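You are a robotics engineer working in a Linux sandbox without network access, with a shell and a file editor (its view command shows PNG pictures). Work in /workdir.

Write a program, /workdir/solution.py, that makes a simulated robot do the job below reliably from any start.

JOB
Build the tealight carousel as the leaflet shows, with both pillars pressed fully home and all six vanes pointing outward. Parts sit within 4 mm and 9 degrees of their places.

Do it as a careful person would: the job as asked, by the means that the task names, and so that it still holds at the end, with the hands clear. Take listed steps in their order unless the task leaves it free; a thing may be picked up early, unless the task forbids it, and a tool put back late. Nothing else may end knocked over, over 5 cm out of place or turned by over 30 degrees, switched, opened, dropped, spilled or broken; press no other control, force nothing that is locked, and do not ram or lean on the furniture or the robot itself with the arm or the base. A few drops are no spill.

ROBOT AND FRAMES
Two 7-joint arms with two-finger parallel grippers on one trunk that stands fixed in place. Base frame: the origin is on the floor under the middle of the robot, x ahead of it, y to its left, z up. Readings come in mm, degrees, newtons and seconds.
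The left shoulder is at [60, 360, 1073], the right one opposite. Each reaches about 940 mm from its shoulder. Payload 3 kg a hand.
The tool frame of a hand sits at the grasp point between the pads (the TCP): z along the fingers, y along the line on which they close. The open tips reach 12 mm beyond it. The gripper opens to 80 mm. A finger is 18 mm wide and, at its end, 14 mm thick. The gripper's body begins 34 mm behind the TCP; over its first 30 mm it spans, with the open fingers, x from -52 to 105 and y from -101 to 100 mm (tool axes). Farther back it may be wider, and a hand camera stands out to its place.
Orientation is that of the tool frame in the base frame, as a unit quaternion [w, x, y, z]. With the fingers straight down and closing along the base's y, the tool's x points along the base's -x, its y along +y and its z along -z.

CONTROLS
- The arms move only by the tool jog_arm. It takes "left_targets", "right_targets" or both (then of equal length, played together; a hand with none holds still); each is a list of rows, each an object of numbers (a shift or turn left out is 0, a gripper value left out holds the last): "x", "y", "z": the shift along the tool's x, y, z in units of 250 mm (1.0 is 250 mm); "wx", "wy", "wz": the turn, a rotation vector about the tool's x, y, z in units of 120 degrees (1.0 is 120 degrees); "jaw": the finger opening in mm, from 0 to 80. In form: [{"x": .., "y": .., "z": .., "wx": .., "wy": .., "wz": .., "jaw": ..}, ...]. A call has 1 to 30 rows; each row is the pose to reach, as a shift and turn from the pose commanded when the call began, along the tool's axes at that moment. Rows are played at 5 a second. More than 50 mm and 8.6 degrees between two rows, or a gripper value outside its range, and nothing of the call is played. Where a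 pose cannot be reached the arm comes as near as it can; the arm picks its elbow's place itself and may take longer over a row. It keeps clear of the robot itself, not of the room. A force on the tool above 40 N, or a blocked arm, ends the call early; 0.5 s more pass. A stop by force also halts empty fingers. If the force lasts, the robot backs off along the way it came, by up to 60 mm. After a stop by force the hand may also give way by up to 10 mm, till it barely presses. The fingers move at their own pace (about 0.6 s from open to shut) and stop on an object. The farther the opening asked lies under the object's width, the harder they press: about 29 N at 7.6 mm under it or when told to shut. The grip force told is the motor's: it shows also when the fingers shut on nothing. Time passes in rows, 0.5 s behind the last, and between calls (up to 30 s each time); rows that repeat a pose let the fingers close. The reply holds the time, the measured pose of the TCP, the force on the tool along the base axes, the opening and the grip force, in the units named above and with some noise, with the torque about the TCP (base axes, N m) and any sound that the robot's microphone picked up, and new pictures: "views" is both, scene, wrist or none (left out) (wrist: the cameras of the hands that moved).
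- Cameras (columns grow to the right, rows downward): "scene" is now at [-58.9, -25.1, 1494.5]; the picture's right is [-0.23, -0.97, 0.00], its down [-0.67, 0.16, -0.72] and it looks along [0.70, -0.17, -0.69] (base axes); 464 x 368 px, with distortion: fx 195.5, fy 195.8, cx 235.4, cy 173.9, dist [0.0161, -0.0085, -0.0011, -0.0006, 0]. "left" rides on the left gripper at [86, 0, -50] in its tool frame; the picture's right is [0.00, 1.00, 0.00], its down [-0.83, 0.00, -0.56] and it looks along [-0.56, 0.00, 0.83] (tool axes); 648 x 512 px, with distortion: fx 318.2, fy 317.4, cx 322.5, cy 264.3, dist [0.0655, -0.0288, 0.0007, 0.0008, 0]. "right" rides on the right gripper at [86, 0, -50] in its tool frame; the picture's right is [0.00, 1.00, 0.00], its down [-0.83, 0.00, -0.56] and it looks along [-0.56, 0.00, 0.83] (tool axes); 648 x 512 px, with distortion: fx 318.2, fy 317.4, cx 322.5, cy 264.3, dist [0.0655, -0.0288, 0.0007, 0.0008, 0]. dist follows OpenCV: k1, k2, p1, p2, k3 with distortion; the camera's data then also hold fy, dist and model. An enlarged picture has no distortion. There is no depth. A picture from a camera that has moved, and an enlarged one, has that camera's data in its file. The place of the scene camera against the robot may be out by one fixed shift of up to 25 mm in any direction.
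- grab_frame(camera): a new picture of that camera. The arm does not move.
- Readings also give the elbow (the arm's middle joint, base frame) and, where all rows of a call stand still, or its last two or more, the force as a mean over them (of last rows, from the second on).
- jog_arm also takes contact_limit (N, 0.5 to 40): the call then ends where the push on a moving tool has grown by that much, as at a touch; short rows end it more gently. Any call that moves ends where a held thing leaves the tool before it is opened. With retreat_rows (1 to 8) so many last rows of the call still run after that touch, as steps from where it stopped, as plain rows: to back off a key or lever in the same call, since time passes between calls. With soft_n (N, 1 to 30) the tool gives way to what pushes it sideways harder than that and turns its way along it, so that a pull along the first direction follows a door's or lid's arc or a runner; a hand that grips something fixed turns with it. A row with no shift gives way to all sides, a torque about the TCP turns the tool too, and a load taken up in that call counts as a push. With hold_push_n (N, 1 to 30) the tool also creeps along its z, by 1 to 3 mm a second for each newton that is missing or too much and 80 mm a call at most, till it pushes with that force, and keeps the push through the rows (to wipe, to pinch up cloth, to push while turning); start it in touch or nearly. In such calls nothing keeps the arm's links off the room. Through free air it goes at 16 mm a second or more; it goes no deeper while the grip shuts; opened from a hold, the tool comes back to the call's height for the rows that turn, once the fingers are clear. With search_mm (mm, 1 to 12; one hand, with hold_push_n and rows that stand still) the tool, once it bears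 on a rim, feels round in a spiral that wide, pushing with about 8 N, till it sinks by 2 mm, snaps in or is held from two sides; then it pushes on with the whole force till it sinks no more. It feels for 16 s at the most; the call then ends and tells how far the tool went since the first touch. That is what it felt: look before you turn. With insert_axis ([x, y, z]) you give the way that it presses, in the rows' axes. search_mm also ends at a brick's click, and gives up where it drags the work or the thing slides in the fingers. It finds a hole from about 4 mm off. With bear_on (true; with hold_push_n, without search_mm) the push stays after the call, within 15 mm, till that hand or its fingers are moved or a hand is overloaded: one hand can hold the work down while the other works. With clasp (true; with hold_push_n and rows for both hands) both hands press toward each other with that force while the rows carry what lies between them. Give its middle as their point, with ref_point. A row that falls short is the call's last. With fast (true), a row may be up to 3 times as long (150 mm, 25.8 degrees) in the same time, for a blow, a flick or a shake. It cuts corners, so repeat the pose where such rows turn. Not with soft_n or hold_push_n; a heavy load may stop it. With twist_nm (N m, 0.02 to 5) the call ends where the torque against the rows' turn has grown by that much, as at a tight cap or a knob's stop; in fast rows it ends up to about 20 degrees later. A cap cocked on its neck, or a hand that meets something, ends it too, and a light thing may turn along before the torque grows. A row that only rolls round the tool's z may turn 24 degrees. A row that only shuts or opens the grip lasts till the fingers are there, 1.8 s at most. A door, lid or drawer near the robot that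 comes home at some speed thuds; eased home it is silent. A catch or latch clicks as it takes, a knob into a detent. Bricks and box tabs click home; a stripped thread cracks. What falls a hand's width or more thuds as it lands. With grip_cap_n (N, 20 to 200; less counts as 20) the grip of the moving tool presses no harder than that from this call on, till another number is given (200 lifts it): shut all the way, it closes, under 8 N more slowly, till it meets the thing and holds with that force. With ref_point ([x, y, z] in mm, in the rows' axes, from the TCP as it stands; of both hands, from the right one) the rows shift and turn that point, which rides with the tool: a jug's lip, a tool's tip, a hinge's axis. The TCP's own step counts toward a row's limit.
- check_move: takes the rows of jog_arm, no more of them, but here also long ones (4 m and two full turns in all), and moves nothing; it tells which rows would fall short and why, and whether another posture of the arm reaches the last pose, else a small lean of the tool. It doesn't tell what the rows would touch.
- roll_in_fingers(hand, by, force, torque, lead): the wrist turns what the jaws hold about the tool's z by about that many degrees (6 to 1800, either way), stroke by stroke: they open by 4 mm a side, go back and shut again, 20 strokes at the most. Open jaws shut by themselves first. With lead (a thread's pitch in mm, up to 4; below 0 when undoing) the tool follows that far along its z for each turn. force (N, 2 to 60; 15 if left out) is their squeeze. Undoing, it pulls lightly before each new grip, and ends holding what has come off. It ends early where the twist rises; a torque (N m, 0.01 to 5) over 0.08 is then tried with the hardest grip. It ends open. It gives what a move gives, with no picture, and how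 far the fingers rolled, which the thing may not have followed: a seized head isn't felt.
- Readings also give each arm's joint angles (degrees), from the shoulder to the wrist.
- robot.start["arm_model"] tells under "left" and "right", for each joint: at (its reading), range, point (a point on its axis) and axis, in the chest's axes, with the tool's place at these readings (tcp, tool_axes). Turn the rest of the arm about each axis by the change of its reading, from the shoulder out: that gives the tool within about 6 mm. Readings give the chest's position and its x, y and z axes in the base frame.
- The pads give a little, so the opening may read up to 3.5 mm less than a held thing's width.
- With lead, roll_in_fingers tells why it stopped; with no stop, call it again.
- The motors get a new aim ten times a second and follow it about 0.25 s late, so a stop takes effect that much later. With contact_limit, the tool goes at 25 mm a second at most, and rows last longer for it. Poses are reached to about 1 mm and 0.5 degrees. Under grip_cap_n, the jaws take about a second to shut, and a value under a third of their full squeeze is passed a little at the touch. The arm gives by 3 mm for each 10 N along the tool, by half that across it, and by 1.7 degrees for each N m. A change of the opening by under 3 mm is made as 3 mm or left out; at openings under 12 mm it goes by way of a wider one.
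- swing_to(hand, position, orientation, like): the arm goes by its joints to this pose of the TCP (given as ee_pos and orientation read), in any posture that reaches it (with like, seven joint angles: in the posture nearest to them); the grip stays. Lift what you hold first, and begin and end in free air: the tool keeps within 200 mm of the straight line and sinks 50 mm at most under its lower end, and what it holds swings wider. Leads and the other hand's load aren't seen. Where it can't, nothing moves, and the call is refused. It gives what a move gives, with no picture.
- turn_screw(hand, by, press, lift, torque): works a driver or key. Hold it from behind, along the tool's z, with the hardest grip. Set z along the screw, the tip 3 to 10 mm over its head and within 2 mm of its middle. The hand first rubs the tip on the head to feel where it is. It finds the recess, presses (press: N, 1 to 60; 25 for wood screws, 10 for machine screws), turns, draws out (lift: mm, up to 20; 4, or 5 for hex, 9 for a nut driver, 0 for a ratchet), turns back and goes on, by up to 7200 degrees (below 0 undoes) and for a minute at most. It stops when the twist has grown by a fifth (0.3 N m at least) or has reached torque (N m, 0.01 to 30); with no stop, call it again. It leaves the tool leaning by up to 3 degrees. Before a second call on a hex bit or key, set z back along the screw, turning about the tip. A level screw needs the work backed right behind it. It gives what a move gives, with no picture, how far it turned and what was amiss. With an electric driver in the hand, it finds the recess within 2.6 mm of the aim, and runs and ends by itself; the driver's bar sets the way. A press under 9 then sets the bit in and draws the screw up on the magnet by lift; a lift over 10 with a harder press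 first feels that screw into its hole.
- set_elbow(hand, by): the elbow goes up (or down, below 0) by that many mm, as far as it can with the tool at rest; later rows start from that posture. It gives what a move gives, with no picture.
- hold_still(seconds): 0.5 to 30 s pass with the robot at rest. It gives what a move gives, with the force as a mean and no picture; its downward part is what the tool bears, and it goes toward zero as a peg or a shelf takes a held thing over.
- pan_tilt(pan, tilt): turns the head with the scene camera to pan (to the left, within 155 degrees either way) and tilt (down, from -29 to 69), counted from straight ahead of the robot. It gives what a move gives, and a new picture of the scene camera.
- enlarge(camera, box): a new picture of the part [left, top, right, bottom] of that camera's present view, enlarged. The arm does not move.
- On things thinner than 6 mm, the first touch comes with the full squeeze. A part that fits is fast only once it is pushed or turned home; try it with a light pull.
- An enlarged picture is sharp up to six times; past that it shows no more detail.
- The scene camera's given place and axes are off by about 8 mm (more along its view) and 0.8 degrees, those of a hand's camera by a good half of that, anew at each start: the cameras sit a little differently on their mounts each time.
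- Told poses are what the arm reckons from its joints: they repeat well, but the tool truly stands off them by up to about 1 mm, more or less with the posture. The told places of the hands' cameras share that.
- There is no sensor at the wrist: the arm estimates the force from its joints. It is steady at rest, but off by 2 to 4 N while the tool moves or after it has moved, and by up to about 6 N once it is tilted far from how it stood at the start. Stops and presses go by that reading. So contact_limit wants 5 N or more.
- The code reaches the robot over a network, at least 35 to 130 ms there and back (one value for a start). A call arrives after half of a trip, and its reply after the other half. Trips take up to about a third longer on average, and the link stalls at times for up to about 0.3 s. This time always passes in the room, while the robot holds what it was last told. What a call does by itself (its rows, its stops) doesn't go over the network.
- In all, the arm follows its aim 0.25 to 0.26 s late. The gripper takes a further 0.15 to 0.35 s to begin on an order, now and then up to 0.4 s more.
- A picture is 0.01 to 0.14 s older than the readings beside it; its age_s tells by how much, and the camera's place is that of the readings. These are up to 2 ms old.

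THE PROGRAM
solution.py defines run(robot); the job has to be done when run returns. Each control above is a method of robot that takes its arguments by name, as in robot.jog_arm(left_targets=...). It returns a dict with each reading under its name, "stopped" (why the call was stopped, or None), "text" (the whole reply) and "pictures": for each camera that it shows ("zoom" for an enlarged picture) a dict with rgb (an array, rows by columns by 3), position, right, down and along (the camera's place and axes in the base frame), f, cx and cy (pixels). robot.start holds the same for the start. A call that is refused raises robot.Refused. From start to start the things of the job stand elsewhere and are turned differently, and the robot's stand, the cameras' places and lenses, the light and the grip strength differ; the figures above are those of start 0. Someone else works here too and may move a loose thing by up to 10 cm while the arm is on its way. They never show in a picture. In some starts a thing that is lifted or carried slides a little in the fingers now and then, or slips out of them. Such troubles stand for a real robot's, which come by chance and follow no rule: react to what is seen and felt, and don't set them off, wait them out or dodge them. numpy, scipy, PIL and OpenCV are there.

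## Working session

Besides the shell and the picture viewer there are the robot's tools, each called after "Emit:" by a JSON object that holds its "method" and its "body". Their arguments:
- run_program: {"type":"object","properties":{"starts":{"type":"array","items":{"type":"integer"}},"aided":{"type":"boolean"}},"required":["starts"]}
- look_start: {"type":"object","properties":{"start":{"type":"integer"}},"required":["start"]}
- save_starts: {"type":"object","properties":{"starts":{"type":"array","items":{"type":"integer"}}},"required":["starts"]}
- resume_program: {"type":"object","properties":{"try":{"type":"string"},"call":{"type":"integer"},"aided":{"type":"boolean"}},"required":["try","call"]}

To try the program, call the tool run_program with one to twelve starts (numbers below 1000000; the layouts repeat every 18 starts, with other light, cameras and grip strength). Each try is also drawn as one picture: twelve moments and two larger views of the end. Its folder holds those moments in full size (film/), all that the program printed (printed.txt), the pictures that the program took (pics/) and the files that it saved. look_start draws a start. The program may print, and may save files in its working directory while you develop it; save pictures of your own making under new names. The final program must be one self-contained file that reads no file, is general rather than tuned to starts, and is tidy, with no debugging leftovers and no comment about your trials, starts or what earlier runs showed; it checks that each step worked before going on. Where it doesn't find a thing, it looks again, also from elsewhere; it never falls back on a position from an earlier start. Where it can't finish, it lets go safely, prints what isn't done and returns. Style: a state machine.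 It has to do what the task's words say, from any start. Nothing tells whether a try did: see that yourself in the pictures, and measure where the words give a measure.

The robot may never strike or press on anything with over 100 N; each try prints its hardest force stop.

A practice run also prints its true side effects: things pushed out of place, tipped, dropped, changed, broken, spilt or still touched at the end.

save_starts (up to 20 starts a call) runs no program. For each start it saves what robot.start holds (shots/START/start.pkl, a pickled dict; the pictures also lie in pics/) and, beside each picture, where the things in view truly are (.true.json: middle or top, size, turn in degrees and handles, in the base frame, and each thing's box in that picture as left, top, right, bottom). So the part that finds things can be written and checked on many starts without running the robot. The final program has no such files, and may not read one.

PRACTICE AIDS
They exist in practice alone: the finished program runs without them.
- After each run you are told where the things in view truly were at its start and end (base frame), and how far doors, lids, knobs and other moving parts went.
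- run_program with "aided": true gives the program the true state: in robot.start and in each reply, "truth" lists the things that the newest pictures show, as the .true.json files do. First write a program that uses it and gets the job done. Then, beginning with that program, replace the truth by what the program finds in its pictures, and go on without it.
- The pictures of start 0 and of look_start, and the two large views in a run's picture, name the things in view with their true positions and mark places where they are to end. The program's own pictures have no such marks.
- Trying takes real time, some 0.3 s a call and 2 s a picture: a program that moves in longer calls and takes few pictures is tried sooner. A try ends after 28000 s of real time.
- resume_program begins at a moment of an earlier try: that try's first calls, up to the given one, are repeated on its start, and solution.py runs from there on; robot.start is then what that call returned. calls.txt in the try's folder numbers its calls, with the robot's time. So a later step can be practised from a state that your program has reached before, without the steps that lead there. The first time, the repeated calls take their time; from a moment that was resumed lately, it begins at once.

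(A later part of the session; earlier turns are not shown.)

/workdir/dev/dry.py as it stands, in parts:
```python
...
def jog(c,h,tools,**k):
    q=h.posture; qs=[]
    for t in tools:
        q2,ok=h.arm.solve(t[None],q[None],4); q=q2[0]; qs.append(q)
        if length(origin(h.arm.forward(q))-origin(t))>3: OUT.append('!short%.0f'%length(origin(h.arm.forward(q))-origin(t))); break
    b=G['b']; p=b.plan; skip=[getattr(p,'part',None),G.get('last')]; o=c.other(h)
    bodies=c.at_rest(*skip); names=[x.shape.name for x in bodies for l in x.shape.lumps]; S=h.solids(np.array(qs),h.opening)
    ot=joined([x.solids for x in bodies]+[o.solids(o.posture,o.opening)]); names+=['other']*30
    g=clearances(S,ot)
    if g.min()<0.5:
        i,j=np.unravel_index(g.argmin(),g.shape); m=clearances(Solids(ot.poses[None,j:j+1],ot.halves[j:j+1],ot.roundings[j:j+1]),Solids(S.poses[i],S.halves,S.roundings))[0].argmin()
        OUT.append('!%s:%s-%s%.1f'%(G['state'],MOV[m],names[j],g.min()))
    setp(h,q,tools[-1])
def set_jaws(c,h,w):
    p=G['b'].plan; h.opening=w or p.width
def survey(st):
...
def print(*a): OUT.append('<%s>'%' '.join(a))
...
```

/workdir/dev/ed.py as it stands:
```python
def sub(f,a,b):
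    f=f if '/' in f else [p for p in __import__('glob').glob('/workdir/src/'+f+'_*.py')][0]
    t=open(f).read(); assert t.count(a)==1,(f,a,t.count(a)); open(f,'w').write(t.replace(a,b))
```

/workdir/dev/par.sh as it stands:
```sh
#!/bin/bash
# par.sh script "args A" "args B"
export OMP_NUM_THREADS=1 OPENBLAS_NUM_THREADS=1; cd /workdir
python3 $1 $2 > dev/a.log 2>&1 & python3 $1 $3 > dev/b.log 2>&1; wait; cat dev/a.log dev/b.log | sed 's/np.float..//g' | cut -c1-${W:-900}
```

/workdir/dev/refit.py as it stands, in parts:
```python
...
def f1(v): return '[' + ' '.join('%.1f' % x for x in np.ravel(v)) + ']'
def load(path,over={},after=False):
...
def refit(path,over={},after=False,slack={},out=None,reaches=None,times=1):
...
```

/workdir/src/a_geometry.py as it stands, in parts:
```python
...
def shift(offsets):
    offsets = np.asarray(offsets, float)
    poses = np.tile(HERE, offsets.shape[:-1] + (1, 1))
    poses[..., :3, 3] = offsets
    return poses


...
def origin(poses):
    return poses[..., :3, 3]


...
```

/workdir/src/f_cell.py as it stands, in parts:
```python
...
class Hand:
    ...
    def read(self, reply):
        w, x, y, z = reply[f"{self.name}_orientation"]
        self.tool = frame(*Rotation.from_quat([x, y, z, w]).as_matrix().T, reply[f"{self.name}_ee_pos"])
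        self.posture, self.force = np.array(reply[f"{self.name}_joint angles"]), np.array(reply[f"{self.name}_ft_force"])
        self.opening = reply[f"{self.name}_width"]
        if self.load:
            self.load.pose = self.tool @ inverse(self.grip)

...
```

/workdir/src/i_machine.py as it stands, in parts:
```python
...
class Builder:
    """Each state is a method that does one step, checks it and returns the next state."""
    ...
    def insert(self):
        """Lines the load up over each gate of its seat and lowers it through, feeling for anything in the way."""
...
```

```bash
cd /workdir && python3 - <<'EOF'
import sys,re; sys.path.insert(0,'dev')
from ed import sub
sub('dev/dry.py',"    p=G['b'].plan; h.opening=w or p.width","""    h.opening=w or G['w']
_close=Builder.close_on
def close_on(b,h,part,a,w): G['w']=w; _close(b,h,part,a,w); G['w']=0
Builder.close_on=close_on""")
EOF
time W=1500 dev/par.sh dev/dry.py "2 0 1" "3 4 5"
```

```text
2 13s legs76 
  |tr:L5.2(839,41,780|27°)pt0 w21 r4 t0 put_6.4 |tr:R1.7 spin <Not in place: pillar, pillar, beam, finial, finial, hub, vane, vane, vane, vane, vane, vane.>
0 16s legs89 
  |tr:L5.5(852,59,780|23°)pt0 w21 r7 t0 put_6.4 |tr:R1.6 spin <Not in place: pillar, pillar, beam, finial, finial, hub, vane, vane, vane, vane, vane, vane.>
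1 14s legs82 
  |te:R5.1(889,-101,761|36°)pt1 w38 r-6 t0 |tr:L3.8(787,103,781|0°)pt0 w21 r0 t0 put_6.0 |tr:R1.5 spin <Not in place: pillar, pillar, beam, finial, finial, hub, vane, vane, vane, vane, vane, vane.>
3 11s legs76 |tr:R1.8 put_6.3 |tr:R1.6 spin <Not in place: pillar, pillar, beam, finial, finial, hub, vane, vane, vane, vane, vane, vane.>
4 12s legs83 
  |tr:L6.8(882,59,780|39°)pt0 w21 r3 t0 put_7.1 |tr:R1.4 spin <Not in place: pillar, pillar, beam, finial, finial, hub, vane, vane, vane, vane, vane, vane.>
5 16s legs75 
  |te:L8.0(855,133,761|11°)pt2 w38 r12 t0 put_5.8 |te:L2.1 |tr:R1.5 spin <Not in place: pillar, pillar, beam, finial, finial, hub, vane, vane, vane, vane, vane, vane.>
real	0m44.718s
user	1m23.483s
sys	0m0.820s
```

```bash
cd /workdir && python3 - <<'EOF'
import sys,re; sys.path.insert(0,'dev')
from ed import sub
sub('dev/dry.py',"    q=h.posture; qs=[]\n","    q=h.posture; qs=[]\n    if 'hold_push_n' in k: tools=tools@shift(3*Z)\n")
EOF
time W=1500 dev/par.sh dev/dry.py "2 0 1" "3 4 5"
```

```text
2 30s legs151 
  |tr:L5.2(839,41,780|27°)pt0 w21 r4 t0 put_6.4 |tr:R1.7 spin |va:R3.8(889,-485,776|13°)pt3 w6 r-12 t0 
  |va:R9.2(564,-363,755|1°)pt83 w12 r5 t0 hand9.2 hand5.1 <The carousel is built.>
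0 35s legs163 
  |tr:L5.5(852,59,780|22°)pt0 w21 r8 t0 put_6.3 |tr:R1.6 spin 
  |va:R12.3(871,-566,759|14°)pt82 w1 r20 t0 hand9.1 put_7.9 
  |va:R10.9(698,-556,754|21°)pt83 w12 r11 t12 hand8.9 hand4.9 
  |va:R9.1(632,-224,755|0°)pt82 w12 r6 t-1 hand9.1 hand5.0 <The carousel is built.>
1 29s legs117 
  |te:R4.8(891,-103,761|35°)pt1 w38 r-7 t0 |tr:L3.9(787,103,781|0°)pt0 w21 r0 t0 put_6.0 |tr:R1.5 spin 
  |va:R4.7(923,-435,764|36°)pt28 w6 r2 t-11 <While in state 'insert': no free way for the right arm.> <While in state 'insert': no free way for the right arm.> <While in state 'insert': no free way for the right arm.>
3 29s legs168 |tr:R1.8 put_6.3 |tr:R1.6 spin 
  |va:R13.5(894,-530,756|22°)pt84 w12 r7 t-25 hand9.2 hand4.9 
  |va:R10.1(704,-549,754|14°)pt83 w12 r8 t10 hand9.1 hand5.1 
  |va:R9.6(620,-532,754|16°)pt83 w12 r-6 t-1 hand10.1 hand5.1 <The carousel is built.>
4 28s legs165 
  |tr:L6.9(881,59,781|39°)pt0 w21 r-1 t0 put_6.6 |tr:R1.4 spin |va:R3.1(880,-430,778|10°)pt3 w6 r7 t0 
  |va:R14.0(595,-558,754|11°)pt83 w12 r13 t34 hand9.1 hand5.1 
  |va:R10.9(545,-221,754|25°)pt148 w6 r-6 t-17 hand9.1 hand5.7 
  |va:R9.0(763,-498,755|2°)pt82 w12 r-5 t0 hand9.5 hand5.1 <The carousel is built.>
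5 40s legs169 
  |te:L6.9(855,133,759|11°)pt2 w38 r9 t0 put_5.8 
  |te:L4.2(768,145,758|2°)pt2 w38 r0 t0 put_6.3 |tr:R1.5 spin 
  |va:R14.8(895,-468,755|18°)pt82 w12 r4 t-34 hand9.2 hand4.9 
  |va:R9.7(635,-512,754|0°)pt83 w12 r-6 t-4 hand9.5 hand5.1 
  |va:L9.6(598,-294,756|40°)pt82 w1 r17 t25 hand5.0 <The carousel is built.>
real	1m38.607s
user	3m10.875s
sys	0m0.871s
```

```bash
cd /workdir && cat dev/dbgway.py; python3 - <<'EOF'
exec(open('/workdir/dev/refit.py').read())
for s in (2,1):
    for n,p in pickle.load(open(f'dev/lay{s}.pkl','rb')):
        if n=='vane': print(s,f1(origin(p)),f1(p[:3,0]*100),f1(p[:3,2]*100))
EOF
PRE=dev/dbgway.py python3 dev/dry.py 1 | cut -c1-400 | head -30
```

```text
_way=Cell.way
def way(self,hand,goal):
    try: return _way(self,hand,goal)
    except Mishap:
        import traceback
        o=self.other(hand); bodies=self.at_rest(); names=[f'{b.shape.name}{i}' for b in bodies for i in range(len(b.shape.lumps))]; so=o.solids(o.posture); names+=['other']*len(so.halves)
        others=joined([b.solids for b in bodies]+[so]); P=np.linspace(hand.posture,goal,30); g=clearances(hand.solids(P),others,14.); need=np.minimum(g[0],g[-1])-1.5
        print('\nWAY',[f.name for f in traceback.extract_stack()[-4:-1]],hand.load and hand.load.shape.name,hand.posture.round(),goal.round(),origin(hand.tool).round(),origin(hand.arm.forward(goal)).round(),
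          'ends',[(names[i],g[0,i].round(),g[-1,i].round()) for i in np.flatnonzero(need<8)],'hit',[(names[i],np.flatnonzero(g[:,i]<need[i])[[0,-1]].tolist(),g[:,i].min().round()) for i in np.flatnonzero((g<need).any(0))],flush=True)
        raise
Cell.way=way
2 [828.5 -410.6 764.0] [-0.4 -99.8 -5.6] [-0.2 -5.6 99.8]
2 [892.3 -497.7 763.5] [-9.0 99.4 -6.1] [-1.8 6.0 99.8]
2 [561.9 -382.3 744.2] [45.8 87.9 13.2] [-88.8 44.4 11.9]
2 [672.1 -410.5 764.3] [-0.3 -99.9 -5.4] [-0.6 -5.4 99.9]
2 [776.3 -410.5 764.1] [-0.5 -99.9 -5.2] [0.1 -5.2 99.9]
2 [723.9 -410.5 764.4] [0.3 -99.9 -5.4] [-0.3 -5.4 99.9]
1 [581.4 -411.2 753.1] [-24.4 -95.0 -19.2] [41.0 -28.1 86.8]
1 [934.1 -449.9 752.5] [-18.8 96.5 -18.2] [-47.1 7.4 87.9]
1 [775.5 -410.4 764.1] [-0.9 -99.9 -5.0] [-0.1 -5.0 99.9]
1 [671.4 -410.3 764.3] [-0.3 -99.9 -5.3] [-0.8 -5.3 99.9]
1 [723.2 -410.3 764.2] [-0.0 -99.9 -5.2] [-0.5 -5.2 99.9]
1 [827.5 -410.6 764.0] [-0.8 -99.8 -5.5] [0.0 -5.5 99.9]Traceback (most recent call last):
  File "<string>", line 3, in way
  File "/workdir/src/f_cell.py", line 271, in way
    raise NoWay(f"no free way for the {hand.name} arm")
NoWay: no free way for the right arm

During handling of the above exception, another exception occurred:

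Traceback (most recent call last):
  File "/workdir/dev/dry.py", line 63, in <module>
    OUT.clear(); G.update(s=s,legs=0); T0=time.time(); b=G['b']=Builder(R(pickle.load(open(f'shots/{s}/start.pkl','rb')))); b.run()
                                                                                                                            ~~~~~^^
  File "/workdir/src/i_machine.py", line 30, in run
    state = state()
  File "/workdir/dev/dry.py", line 54, in g
    r=f(b)
  File "/workdir/src/i_machine.py", line 157, in insert
    self.go_near(hand, tool_at(seat.depth + HOVER), move.posture)
    ~~~~~~~~~~~~^^^^^^^^^^^^^^^^^^^^^^^^^^^^^^^^^^^^^^^^^^^^^^^^^
  File "/workdir/src/i_machine.py", line 283, in go_near
    self.cell.travel(hand, hand.arm.solve(tool[None], posture[None])[0][0], posture)
    ~~~~~~~~~~~~~~~~^^^^^^^^^^^^^^^^^^^^^^^^^^^^^^^^^^^^^^^^^^^^^^^^^^^^^^^^^^^^^^^^
  File "/workdir/src/f_cell.py", line 198, in travel
    stops = self.way(hand, posture)
  File "<string>", line 8, in way
TypeError: print() got an unexpected keyword argument 'flush'
```

```bash
cd /workdir && ls && wc -l src/*.py && cat build.py && cat dev/par.sh && cat dev/dry.py
```

```text
build.py
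dev
pics
runs
shots
solution.py
src
start0
surv
tab.py
   214 src/a_geometry.py
   235 src/b_parts.py
   215 src/c_vision.py
   156 src/d_search.py
    99 src/e_arm.py
   282 src/f_cell.py
   356 src/g_planner.py
   262 src/h_stock.py
   326 src/i_machine.py
  2145 total
"""build.py [final] [cp=path] [stop=expr] [extra.py]"""
import glob,sys,base64
t='\n\n'.join(open(f).read() for f in sorted(glob.glob('/workdir/src/*.py')))
if 'final' not in sys.argv:
    t+='\n\n'+open('/workdir/dev/hook.py').read()
    for a in sys.argv[1:]:
        if a.startswith('cp='): t+='\nDEV.resume=%r\n'%base64.b64encode(open(a[3:],'rb').read())
        elif a.startswith('stop='): t+='\nDEV.stop=lambda b: %s\n'%a[5:]
        elif a.startswith('most='): t+='\nDEV.most=%s\n'%a[5:]
        else: t+='\n'+open(a).read()
open('/workdir/solution.py','w').write(t); compile(t,'solution.py','exec')
print(t.count('\n'),'lines')
#!/bin/bash
# par.sh script "args A" "args B"
export OMP_NUM_THREADS=1 OPENBLAS_NUM_THREADS=1; cd /workdir
python3 $1 $2 > dev/a.log 2>&1 & python3 $1 $3 > dev/b.log 2>&1; wait; cat dev/a.log dev/b.log | sed 's/np.float..//g' | cut -c1-${W:-900}
# the real Builder on stored layouts, with a kinematic stand-in for the robot and perfect sight
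import glob,pickle,sys,time,os
for _f in sorted(glob.glob('/workdir/src/*.py')): exec(compile(open(_f).read(),_f,'exec'))
if 'PRE' in os.environ: exec(open(os.environ['PRE']).read())
SH={S.name:S for S in list(KIT)+[RACKS]}; OUT=[]; G={}
MOV=['pad','fing','root']*2+['palm','nub','link7','pilot','cam','stalk','upper','elbow','fore','fore2','wr','wr2']+['load']*9
def desc(tool): return '(%d,%d,%d|%d°)'%(*origin(tool),angle(tool[:3,2],-Z))
class R:
    Refused=KeyError
    def __init__(s,st): s.start=st
def setp(h,q,tool=None):
    h.posture=q; h.tool=h.arm.forward(q) if tool is None else tool
    if h.load: h.load.pose=h.tool@inverse(h.grip)
def swing(c,h,stops):
    for q in stops: setp(h,q); G['legs']+=1
def jog(c,h,tools,**k):
    q=h.posture; qs=[]
    if 'hold_push_n' in k: tools=tools@shift(3*Z)
    for t in tools:
        q2,ok=h.arm.solve(t[None],q[None],4); q=q2[0]; qs.append(q)
        if length(origin(h.arm.forward(q))-origin(t))>3: OUT.append('!short%.0f'%length(origin(h.arm.forward(q))-origin(t))); break
    b=G['b']; p=b.plan; skip=[getattr(p,'part',None),G.get('last')]; o=c.other(h)
    bodies=c.at_rest(*skip); names=[x.shape.name for x in bodies for l in x.shape.lumps]; S=h.solids(np.array(qs),h.opening)
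    ot=joined([x.solids for x in bodies]+[o.solids(o.posture,o.opening)]); names+=['other']*30
    g=clearances(S,ot)
    if g.min()<0.5:
        i,j=np.unravel_index(g.argmin(),g.shape); m=clearances(Solids(ot.poses[None,j:j+1],ot.halves[j:j+1],ot.roundings[j:j+1]),Solids(S.poses[i],S.halves,S.roundings))[0].argmin()
        OUT.append('!%s:%s-%s%.1f'%(G['state'],MOV[m],names[j],g.min()))
    setp(h,q,tools[-1])
def set_jaws(c,h,w):
    h.opening=w or G['w']
_close=Builder.close_on
def close_on(b,h,part,a,w): G['w']=w; _close(b,h,part,a,w); G['w']=0
Builder.close_on=close_on
def survey(st):
    c=st.cell
    if not c.fixtures:
        lay=pickle.load(open(f"dev/lay{G['s']}.pkl",'rb')); a=origin(lay[0][1]).copy(); a[0]=795; a[2]=740
        c.fixtures=[Body(S,shift(a)) for S in (RACKS,BENCH,SURROUNDINGS)]; c.top=740; c.parts=[Body(SH[n],p) for n,p in lay[1:]]; st.assign([])
    for name,place,yaw,lean in FIRST_LOOKS[1:]:
        h=getattr(c,name); q=c.clear_posture(h,shift(place)@DOWNWARD)
        if q is not None: c.try_travel(h,q)
Cell.swing=swing; Cell.jog=jog; Cell.set_jaws=set_jaws; Stock.survey=survey; Stock.measure=lambda st,loose,*a,**k:{b:1.0 for b in loose}
def wrap(name):
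    f=getattr(Builder,name)
    def g(b):
        G['state']=name; p=b.plan; t=time.time()
        if name=='approach':
            OUT.append('\n  '*int(p.cost>4)+'|%s:%s%.1f'%(p.part.shape.name[:2],p.hand.name[0].upper(),p.cost)+(desc(p.part.pose@p.approach)+'pt%d w%d r%d t%d'%(angle(p.part.pose[:3,2],Z),p.width,*rotvec(inverse(p.grip)@p.approach)[::2]) if p.cost>2.5 else '')); G['last']=p.part
        if name in('put_down','hand_over') or name=='insert' and p.cost>2.5: OUT.append('%s%.1f'%(name[:4],p.cost))
        if name=='spin': OUT.append('spin'); G['last']=b.spin_needed()[0].part
        if name=='press': G['last']=b.seat.part
        if name=='recover' and b.mishaps>2: return None
        r=f(b)
        if time.time()-t>10: OUT.append('[%s %ds]'%(name,time.time()-t))
        return r
    g.__name__=name; setattr(Builder,name,g)
for n in 'survey choose approach grasp route put_down hand_over insert release press spin recover finish'.split(): wrap(n)
_print=print
def print(*a): OUT.append('<%s>'%' '.join(a))
import re
for s in map(int,sys.argv[1:]):
    OUT.clear(); G.update(s=s,legs=0); T0=time.time(); b=G['b']=Builder(R(pickle.load(open(f'shots/{s}/start.pkl','rb')))); b.run()
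    _print(s,'%ds legs%d'%(time.time()-T0,G['legs']),re.sub(r'\|\w\w:R[012]\.\d (?=\||\n|<)','',' '.join(OUT)),flush=True)
```

```bash
cd /workdir && cat src/a_geometry.py src/b_parts.py
```

```text
"""Builds the tealight carousel of the leaflet with a two-armed robot.

Every part has a model made of convex lumps. The models are found in the pictures of the hand cameras by their
colour and then fitted to their edges. A planner picks, for the part as it lies, a grasp that also serves at its
place, with a hand-over or a stop on the table where no single grasp does. Before each insertion both cameras
measure the held part against its seat; the insertion itself is guarded by force, and its result is looked at.

Lengths are in mm, angles in degrees, forces in newtons. Poses are 4 x 4 matrices in the robot's base frame, and most
functions also take stacks of them.
"""
import functools
import itertools
from collections import namedtuple

import cv2
import numpy as np
from scipy import ndimage
from scipy.sparse import csgraph
from scipy.spatial import ConvexHull, cKDTree
from scipy.spatial.transform import Rotation

# ---------------------------------------------------------------------------------------------------------------------
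# Geometry
# ---------------------------------------------------------------------------------------------------------------------

X, Y, Z = np.eye(3)
HERE = np.eye(4)
RANDOM = np.random.default_rng(0)
inverse = np.linalg.inv


def length(vectors):
    return np.linalg.norm(vectors, axis=-1)


def unit(vectors):
    return vectors / np.maximum(length(vectors), 1e-9)[..., None]


def shift(offsets):
    offsets = np.asarray(offsets, float)
    poses = np.tile(HERE, offsets.shape[:-1] + (1, 1))
    poses[..., :3, 3] = offsets
    return poses


def turn(rotvecs):
    rotvecs = np.asarray(rotvecs, float)
    poses = np.tile(HERE, rotvecs.shape[:-1] + (1, 1))
    matrices = Rotation.from_rotvec(rotvecs.reshape(-1, 3), degrees=True).as_matrix()
    poses[..., :3, :3] = matrices.reshape(rotvecs.shape[:-1] + (3, 3))
    return poses


def about(axis, degrees):
    return turn(np.multiply.outer(degrees, axis))


def frame(x, y, z, origin=(0, 0, 0)):
    pose = shift(origin)
    pose[:3, :3] = Rotation.from_matrix(np.column_stack([x, y, z])).as_matrix()
    return pose


def levelled(up):
    """The shortest turn that brings this direction to the vertical."""
    return turn(unit(np.cross(up, Z) + 1e-6 * X) * angle(np.asarray(up, float), Z)[..., None])


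def rotvec(poses):
    matrices = poses[..., :3, :3]
    return Rotation.from_matrix(matrices.reshape(-1, 3, 3)).as_rotvec(degrees=True).reshape(matrices.shape[:-1])


def origin(poses):
    return poses[..., :3, 3]


def heading(poses):
    return np.degrees(np.arctan2(poses[..., 1, 0], poses[..., 0, 0]))


def angle(a, b):
    return np.degrees(np.arccos(np.clip((unit(a) * unit(b)).sum(-1), -1, 1)))


def carry(poses, points):
    """The points, given in the frame of each pose, in the frame that the poses are given in."""
    return np.atleast_2d(points) @ poses[..., :3, :3].swapaxes(-1, -2) + poses[..., None, :3, 3]


def nudged(poses, steps):
    """The poses shifted by steps[:3] and turned by steps[3:] about their own origins, along the outer axes."""
    moved = turn(steps[..., 3:]) @ poses
    moved[..., :3, 3] = origin(poses) + steps[..., :3]
    return moved


def step_between(start, goal):
    """The step that nudges the start onto the goal."""
    return np.concatenate([origin(goal) - origin(start), rotvec(goal @ inverse(start))], axis=-1)


def circle(radius, z, centre=(0, 0), corners=32):
    a = np.linspace(0, 2 * np.pi, corners, endpoint=False)
    return np.column_stack([centre[0] + radius * np.cos(a), centre[1] + radius * np.sin(a), np.full(corners, z)])


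class Solids(namedtuple("Solids", "poses halves roundings")):
    """Boxes whose edges along z may be rounded, up to a cylinder. The poses may stand for many placings of them."""

    def at(self, poses):
        return self._replace(poses=poses[..., None, :, :] @ self.poses)


def joined(groups):
    placings = np.broadcast_shapes(*(group.poses.shape[:-3] for group in groups))
    poses = [np.broadcast_to(group.poses, placings + group.poses.shape[-3:]) for group in groups]
    return Solids(np.concatenate(poses, -3), *(np.concatenate([group[k] for group in groups]) for k in (1, 2)))


def nearest_inside(points, halves, roundings):
    """The point of a solid that is nearest to each point, in the solid's own frame."""
    core = halves - roundings[..., None] * (1, 1, 0)
    clipped = np.clip(points, -core, core)
    rest = (points - clipped) * (1, 1, 0)
    return clipped + rest * np.minimum(1, roundings / (length(rest) + 1e-9))[..., None]


def separation(a, b):
    """The gap between each solid of a and its partner in b, or a little less; below 0 where they overlap."""
    axes = a.poses[:, :3, :3].swapaxes(1, 2) @ b.poses[:, :3, :3]
    far = centre = np.einsum("ki,kij->kj", origin(b.poses) - origin(a.poses), a.poses[:, :3, :3])
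    for _ in range(3):
        near = nearest_inside(far, a.halves, a.roundings)
        far = nearest_inside(np.einsum("ki,kij->kj", near - centre, axes), b.halves, b.roundings)
        far = centre + np.einsum("kij,kj->ki", axes, far)
    faces = np.concatenate([np.broadcast_to(np.eye(3), axes.shape), axes.swapaxes(1, 2)], 1)
    edges = np.cross(faces[:, :3, None], faces[:, None, 3:]).reshape(-1, 9, 3)
    ways = unit(np.concatenate([faces, edges, (far - near)[:, None]], 1) + 1e-6)
    gaps = np.abs(ways @ centre[..., None])[..., 0]
    for solids, own in ((a, np.abs(ways)), (b, np.abs(ways @ axes))):
        rounded_off = own[..., 0] + own[..., 1] - np.hypot(own[..., 0], own[..., 1])
        gaps -= (own @ solids.halves[..., None])[..., 0] - solids.roundings[:, None] * rounded_off
    return gaps.max(1)


def clearances(movers, others, cap=15.0):
    """For each placing of the movers, their gap to each of the other solids, up to the cap."""
    count = len(movers.poses)
    gaps = np.full((count, len(others.halves)), cap)
    poses = np.broadcast_to(others.poses, (count,) + others.poses.shape[-3:])
    pairs = [np.zeros((3, 0), int)]
    centres, reaches = np.ascontiguousarray(origin(movers.poses)), np.square(length(movers.halves) + cap)
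    for k, half in enumerate(others.halves):
        outside = np.maximum(np.abs((centres - origin(poses[:, k, None])) @ poses[:, k, :3, :3]) - half, 0)
        placing, mover = np.nonzero(np.einsum("pmi,pmi->pm", outside, outside) < reaches)
        pairs.append([placing, mover, np.full(len(mover), k)])
    pairs = np.hstack(pairs)
    for start in range(0, pairs.shape[1], 4000):
        placing, mover, k = pairs[:, start:start + 4000]
        a = Solids(movers.poses[placing, mover], movers.halves[mover], movers.roundings[mover])
        np.minimum.at(gaps, (placing, k), separation(a, Solids(poses[placing, k], others.halves[k], others.roundings[k])))
    return gaps


class Lump:
    """A convex piece of one colour: the hull of some points, which are given in the frame of the pose."""

    def __init__(self, points, colour=None, pose=HERE, rounding=0.0):
        low, high = points.min(0), points.max(0)
        half = (high - low) / 2
        self.solids = Solids(pose @ shift([low + half]), half[None], np.array([min(rounding, *half[:2])]))
        self.colour = colour
        hull = ConvexHull(carry(pose, points))
        self.corners = hull.points[hull.vertices]
        self.triangles = hull.points[hull.simplices]
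        self.planes = np.unique(hull.equations.round(5), axis=0)
        self.centre, self.radius = origin(self.solids.poses[0]), length(half)
        normals = hull.equations[:, :3]
        face, k = np.nonzero(hull.neighbors > np.arange(len(normals))[:, None])
        other = hull.neighbors[face, k]
        bent = (normals[face] * normals[other]).sum(1) < 0.99999
        face, k, other = face[bent], k[bent], other[bent]
        self.edges = np.stack([self.triangles[face, (k + 1) % 3], self.triangles[face, (k + 2) % 3]], axis=1)
        self.edge_normals = np.stack([normals[face], normals[other]], axis=1)

    def skin(self, spacing):
        """Points on the surface, about that far apart."""
        points = [self.corners]
        for triangle in self.triangles:
            n = int(length(triangle - np.roll(triangle, 1, 0)).max() / spacing) + 1
            i, j = np.triu_indices(n + 1)
            points.append(np.column_stack([i, j - i, n - j]) @ triangle / n)
        points = np.concatenate(points)
        return points[np.unique(np.floor(points / spacing), axis=0, return_index=True)[1]]

    def crossing(self, eye, points):
        """Where the rays from the eye through the points enter and leave the lump: 0 at the eye, 1 at the point."""
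        slope = (points - eye) @ self.planes[:, :3].T
        slope[np.abs(slope) < 1e-9] = 1e-9
        t = -(self.planes[:, :3] @ eye + self.planes[:, 3]) / slope
        return np.where(slope < 0, t, 0).max(1), np.where(slope > 0, t, np.inf).min(1)


def box(xs, ys, zs, colour=None, pose=HERE, rounding=0.0, bevel=0.0):
    corners = np.array(list(itertools.product(xs, ys, zs)), float)
    inward = bevel * np.sign(corners.mean(0) - corners)
    return Lump(np.concatenate([corners + inward * (1 - axis) for axis in (X, Y, Z)]), colour, pose, rounding)


def lathe(profile, colour=None, centre=(0, 0), corners=32, pose=HERE):
    """A turned piece; the profile lists (radius, height)."""
    return Lump(np.concatenate([circle(r, z, centre, corners) for r, z in profile]), colour, pose, np.inf)
# ---------------------------------------------------------------------------------------------------------------------
# Models of the parts, of the bench and of the hands
# ---------------------------------------------------------------------------------------------------------------------


class Mark:
    """A closed outline on a face of a lump: the mouth of a chamfered hole, or a patch of colour."""

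    def __init__(self, loop, colour, chamfer=0.0, up=1):
        self.colour, self.corners, self.centre = colour, loop, loop.mean(0)
        edges = np.stack([loop, np.roll(loop, -1, 0)], axis=1)
        normal = np.tile(up * Z, (len(loop), 1))
        self.edges, self.must_face, self.must_not_face = edges, normal, -normal
        if chamfer:
            inward = unit(self.centre - edges.mean(1))
            width = length(self.centre - edges.mean(1)).mean()
            mouth = self.centre + (edges - self.centre) * (1 + chamfer / width)
            self.edges = np.concatenate([edges - chamfer * up * Z, mouth])
            self.must_face = np.concatenate([inward + normal, normal])
            self.must_not_face = np.concatenate([-normal, inward + normal])


def hole(radius, z, centre=(0, 0), chamfer=1.0, up=1):
    return Mark(circle(radius, z, centre, 24), "shade", chamfer, up)


def square_hole(side, pose, chamfer=1.0):
    corners = np.array([(1, 1, 0), (-1, 1, 0), (-1, -1, 0), (1, -1, 0)]) * side / 2
    return Mark(carry(pose, corners), "shade", chamfer)


class Shape:
    """A kind of thing. It is the same after a turn about its z by 360 / symmetry degrees; 0 stands for round.

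    usual and fallen list which of its directions may point up while it lies on a level top; racked is its pose over
    the top while it stands in its rack.
    """

    def __init__(self, name, lumps, marks=(), symmetry=1, usual=(Z,), fallen=(), racked=None):
        self.name, self.lumps, self.marks, self.symmetry = name, lumps, marks, symmetry
        self.pieces = [lump for lump in lumps if lump.colour] + list(marks)
        self.colours = np.array([piece.colour for piece in self.pieces])
        self.corners = np.concatenate([lump.corners for lump in lumps])
        self.centre = (self.corners.min(0) + self.corners.max(0)) / 2
        self.radius = length(self.corners - self.centre).max()
        self.solids = joined([lump.solids for lump in lumps])
        self.usual = [self.grounded(levelled(up)) for up in usual]
        self.fallen = [self.grounded(levelled(up)) for up in fallen]
        self.racked = [] if racked is None else [racked]

    def grounded(self, poses):
        return shift(np.multiply.outer(-carry(poses, self.corners)[..., 2].min(-1), Z)) @ poses

    def dots(self):
        """Points spread over the coloured surfaces, by colour."""
        found = {}
        for piece in self.pieces:
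            if isinstance(piece, Lump):
                points = piece.skin(self.radius / 14)
                points = points - 0.5 * unit(points - piece.centre)
            else:
                points = piece.centre + np.concatenate([(piece.corners - piece.centre) * k for k in (0.95, 0.5)])
            if piece.colour not in ("shade", "metal"):
                found.setdefault(piece.colour, []).append(points)
        found = {colour: RANDOM.permutation(np.concatenate(points)) for colour, points in found.items()}
        weights = {colour: len(points) ** 0.5 for colour, points in found.items()}
        return {colour: found[colour][:int(64 * w / sum(weights.values()))] for colour, w in weights.items()}


class Body:
    """A thing at a pose. Once built in it knows its seat; while it is held, grip is the tool's pose in its frame."""

    def __init__(self, shape, pose):
        self.shape, self.pose, self.seat, self.grip = shape, pose, None, None

    @property
    def pivot(self):
        """The frame in which it is apt to shift and turn."""
        return shift(origin(self.pose)) if self.grip is None else self.pose @ self.grip

    @property
    def riders(self):
        """The parts that are built directly on it."""
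        return [seat.part for seat in self.seat.children if seat.part] if self.seat else []

    def move_to(self, pose, but=()):
        """Moves it together with what is built on it."""
        for rider in self.riders:
            if rider not in but:
                rider.move_to(pose @ inverse(self.pose) @ rider.pose, but)
        self.pose = pose

    @property
    def may_be_brushed(self):
        return self.seat is None and self.shape in (TEALIGHT, BEAM, HUB, VANE)

    @property
    def centre(self):
        return carry(self.pose, self.shape.centre)[0]

    @property
    def solids(self):
        return self.shape.solids.at(self.pose)


def tipped(*degrees):
    return [about(Y, a)[:3, 2] for a in degrees]


RACK_TOP = 23.8
BASE_TOP, RING_HEIGHT = 24.3, 5.5
RINGS = [(x, y) for x in (-40.0, 40.0) for y in (-61.0, 61.0)]
PILLAR_X = 72.0
BASE = Shape(
    "base",
    [lathe([(98, 1), (99.7, 3.8), (99.7, BASE_TOP - 2), (97.4, BASE_TOP)], "walnut", corners=48)]
    + [lathe([(21.7, BASE_TOP), (21.7, BASE_TOP + RING_HEIGHT)], "brass", ring) for ring in RINGS],
    [hole(3, BASE_TOP, (0, 0), 1.5)] + [hole(4.05, BASE_TOP, (x, 0), 1.5) for x in (-PILLAR_X, PILLAR_X)],
    symmetry=2)

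CUP_TOP = 14.5
TEALIGHT = Shape(
    "tealight",
    [lathe([(19, 0), (19, CUP_TOP)], "metal"), lathe([(0.7, CUP_TOP), (0.7, 16)], corners=8)],
    [Mark(circle(18.6, CUP_TOP), "red")],
    symmetry=0, fallen=tipped(180, 90))

DISC_TOP, TREE_X, SPINDLE_TOP = 32.5, 30.0, 210.0
TURNTABLE = Shape(
    "turntable",
    [lathe([(43, DISC_TOP - 9), (44, DISC_TOP - 8), (44, DISC_TOP - 1), (43, DISC_TOP)], "white", corners=48),
     lathe([(7, DISC_TOP), (7, 117.7), (3.6, 127)], "wood"),
     lathe([(2.8, 127), (2.8, SPINDLE_TOP - 2.3), (1.5, SPINDLE_TOP)], "brass", corners=16),
     lathe([(1.5, 0), (2.8, 2), (2.8, DISC_TOP - 9)], "brass", corners=16)],
    [hole(9, DISC_TOP, (x, 0), 0.8) for x in (-TREE_X, TREE_X)],
    symmetry=2, usual=tipped(0, 29.3), fallen=tipped(103))

TREE = Shape(
    "tree",
    [lathe([(13.4, 13.3), (13.4, 23), (8.4, 31)], "green"),
     lathe([(10.5, 31), (10.5, 37.3), (5.6, 46)], "green"),
     lathe([(7.4, 46), (0.3, 63.3)], "green"),
     lathe([(7.8, 0), (8.6, 0.8), (8.6, 13.3)], "walnut")],
    symmetry=0, fallen=tipped(101, 68))

PILLAR_HEIGHT = 128.0
PILLAR = Shape(
    "pillar",
    [lathe([(6.9, 11), (8, 18), (8, 110), (7, 117)], "wood"),
     lathe([(9.5, 0), (9.5, 7.8), (7.7, 11)], "wood"),
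     lathe([(7.4, 117), (9.5, 120.3), (9.5, PILLAR_HEIGHT)], "wood"),
     lathe([(3, PILLAR_HEIGHT), (3, 149), (1.7, 150.3)], "wood", corners=16),
     lathe([(2.6, -17.8), (4, -16.4), (4, 0)], "wood", corners=16)],
    symmetry=0, usual=(), fallen=tipped(90), racked=shift(RACK_TOP * Z))

BEAM_TOP = 10.0
BEAM = Shape(
    "beam",
    [box((-86, 86), (-11, 11), (0, BEAM_TOP), "walnut", bevel=0.9)],
    [hole(3.3, z, (x, 0), 1.8, up) for x in (-PILLAR_X, 0, PILLAR_X) for z, up in ((BEAM_TOP, 1), (0, -1))],
    symmetry=2, fallen=[Y])

FINIAL = Shape("finial", [lathe([(9, 0), (9, 12.9), (8, 18), (3, 26)], "red")], symmetry=0, fallen=tipped(95))

HUB_TOP = 16.0
VANE_SEATS = about(Z, np.arange(0, 360, 60.0)) @ shift((22, 0, HUB_TOP))
HUB = Shape(
    "hub",
    [lathe([(28, 0), (29, 1), (29, HUB_TOP - 1), (28, HUB_TOP)], "red", corners=48),
     lathe([(8, HUB_TOP), (8, 34), (4, 40)], "red")],
    [square_hole(5.2, seat) for seat in VANE_SEATS],
    symmetry=6, fallen=tipped(135))

BLADE = shift((0, 0, 6.3)) @ about(X, 28.0)
BLADE_EDGE = [(32, 10.3), (83, 18.8), (87.3, 16.7), (89.8, 12.4)]
VANE = Shape(
    "vane",
    [Lump(np.array([(x, s * y, z) for x, y in BLADE_EDGE for s in (-1, 1) for z in (-0.9, 0.9)]), "wood", BLADE),
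     box((-3.8, 35), (-3.25, 3.25), (0, 12.8), "wood"),
     box((-2.35, 2.35), (-2.35, 2.35), (-13, 0), "wood")],
    usual=[(0.14, -0.99, 0.1), (-0.19, -0.46, 0.87), (-0.12, 0.47, -0.88)],
    fallen=[(0, 0.73, -0.69), (0, -0.88, 0.47)], racked=shift(RACK_TOP * Z) @ about(Y, 3.5))

# What stands fixed on the bench and around it, counted from the middle of the pillar rack's underside.
RACKS = Shape("racks", [
    box((-124.6, 124.6), (-17.6, 17.6), (0, RACK_TOP), "wood"),
    box((-194, 104), (-396.3, -373.7), (0, RACK_TOP), "wood"),
    box((-120.2, 105.2), (163.1, 206.9), (0, 33), "wood")])
BENCH = Shape("bench", [box((-250, 500), (-622, 1200), (-40, 0))])
LEAFLET = shift((143, 0, 0)) @ about(Y, 30.0)
SURROUNDINGS = Shape("surroundings", [
    box((-900, 500), (-700, -622), (-700, 900)),
    box((-1200, -405), (-700, -562), (335, 420)),
    box((330, 500), (-700, 1200), (0, 900)),
    box((0, 40), (-432, -10), (0, 330), pose=LEAFLET),
    box((0, 40), (189, 620), (0, 400), pose=LEAFLET),
    *(lathe([(radius, 33), (radius, top)], centre=(x, 185), corners=12)
      for x, radius, top in ((-100, 8, 58), (-42, 14, 82), (16, 13, 90), (77, 18, 128))),
    box((-85, 125), (255, 1200), (0, 110)),
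    box((-205, -115), (250, 1200), (0, 35))])

PAD_TIP = 12.0
PALM = [box((-20, 20), (-101, 101), (-105, -34)),
        box((-53, -20), (-16, 16), (-78, -44)),
        lathe([(44, -270), (44, -105)], corners=16),
        box((-25, 25), (-92, 60), (-150, -105))]
CAMERA_MOUNT = [box((73, 107), (-14, 14), (-78, -45)),
                box((-35, 35), (-8, 8), (-7, 7), pose=shift((50, 0, -82)) @ about(Y, -24.0))]


def finger(side, opening):
    pose = about(Z, 90.0 - 90 * side) @ shift((0, opening / 2, 0))
    return [box((-9.2, 9.2), (-PAD_TIP, 5.5), (0, 14), pose=pose @ about(X, -90.0), rounding=4.5),
            box((-10, 10), (-4, 4), (-11, 11), pose=pose @ shift((0, 16, -14)) @ about(X, 30.0)),
            box((-10.5, 10.5), (9, 26), (-34, -22), pose=pose)]


@functools.cache
def hand_shape(opening, camera=True):
    return Shape("hand", finger(1, opening) + finger(-1, opening) + PALM + CAMERA_MOUNT * camera)


def hand_solids(tools, openings):
    """The solids of a hand at each tool pose. The first is one pad, the fourth the other."""
    shut = hand_shape(0).solids
    sides = np.array([1, 1, 1, -1, -1, -1] + [0] * len(PALM + CAMERA_MOUNT))
    spread = shift(np.multiply.outer(openings, sides)[..., None] * Y / 2)
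    return shut._replace(poses=tools[..., None, :, :] @ spread @ shut.poses)


PAD_EDGE = [(9.2, -5), (9.2, 5.6), (8.1, 10.1), (5.6, PAD_TIP)]
OPEN_PADS = Shape("pads", [
    Lump(np.array([(s * x, y, z) for x, z in PAD_EDGE for s in (-1, 1) for y in (40, 48.9)]), "black", about(Z, side))
    for side in (0.0, 180.0)])
```

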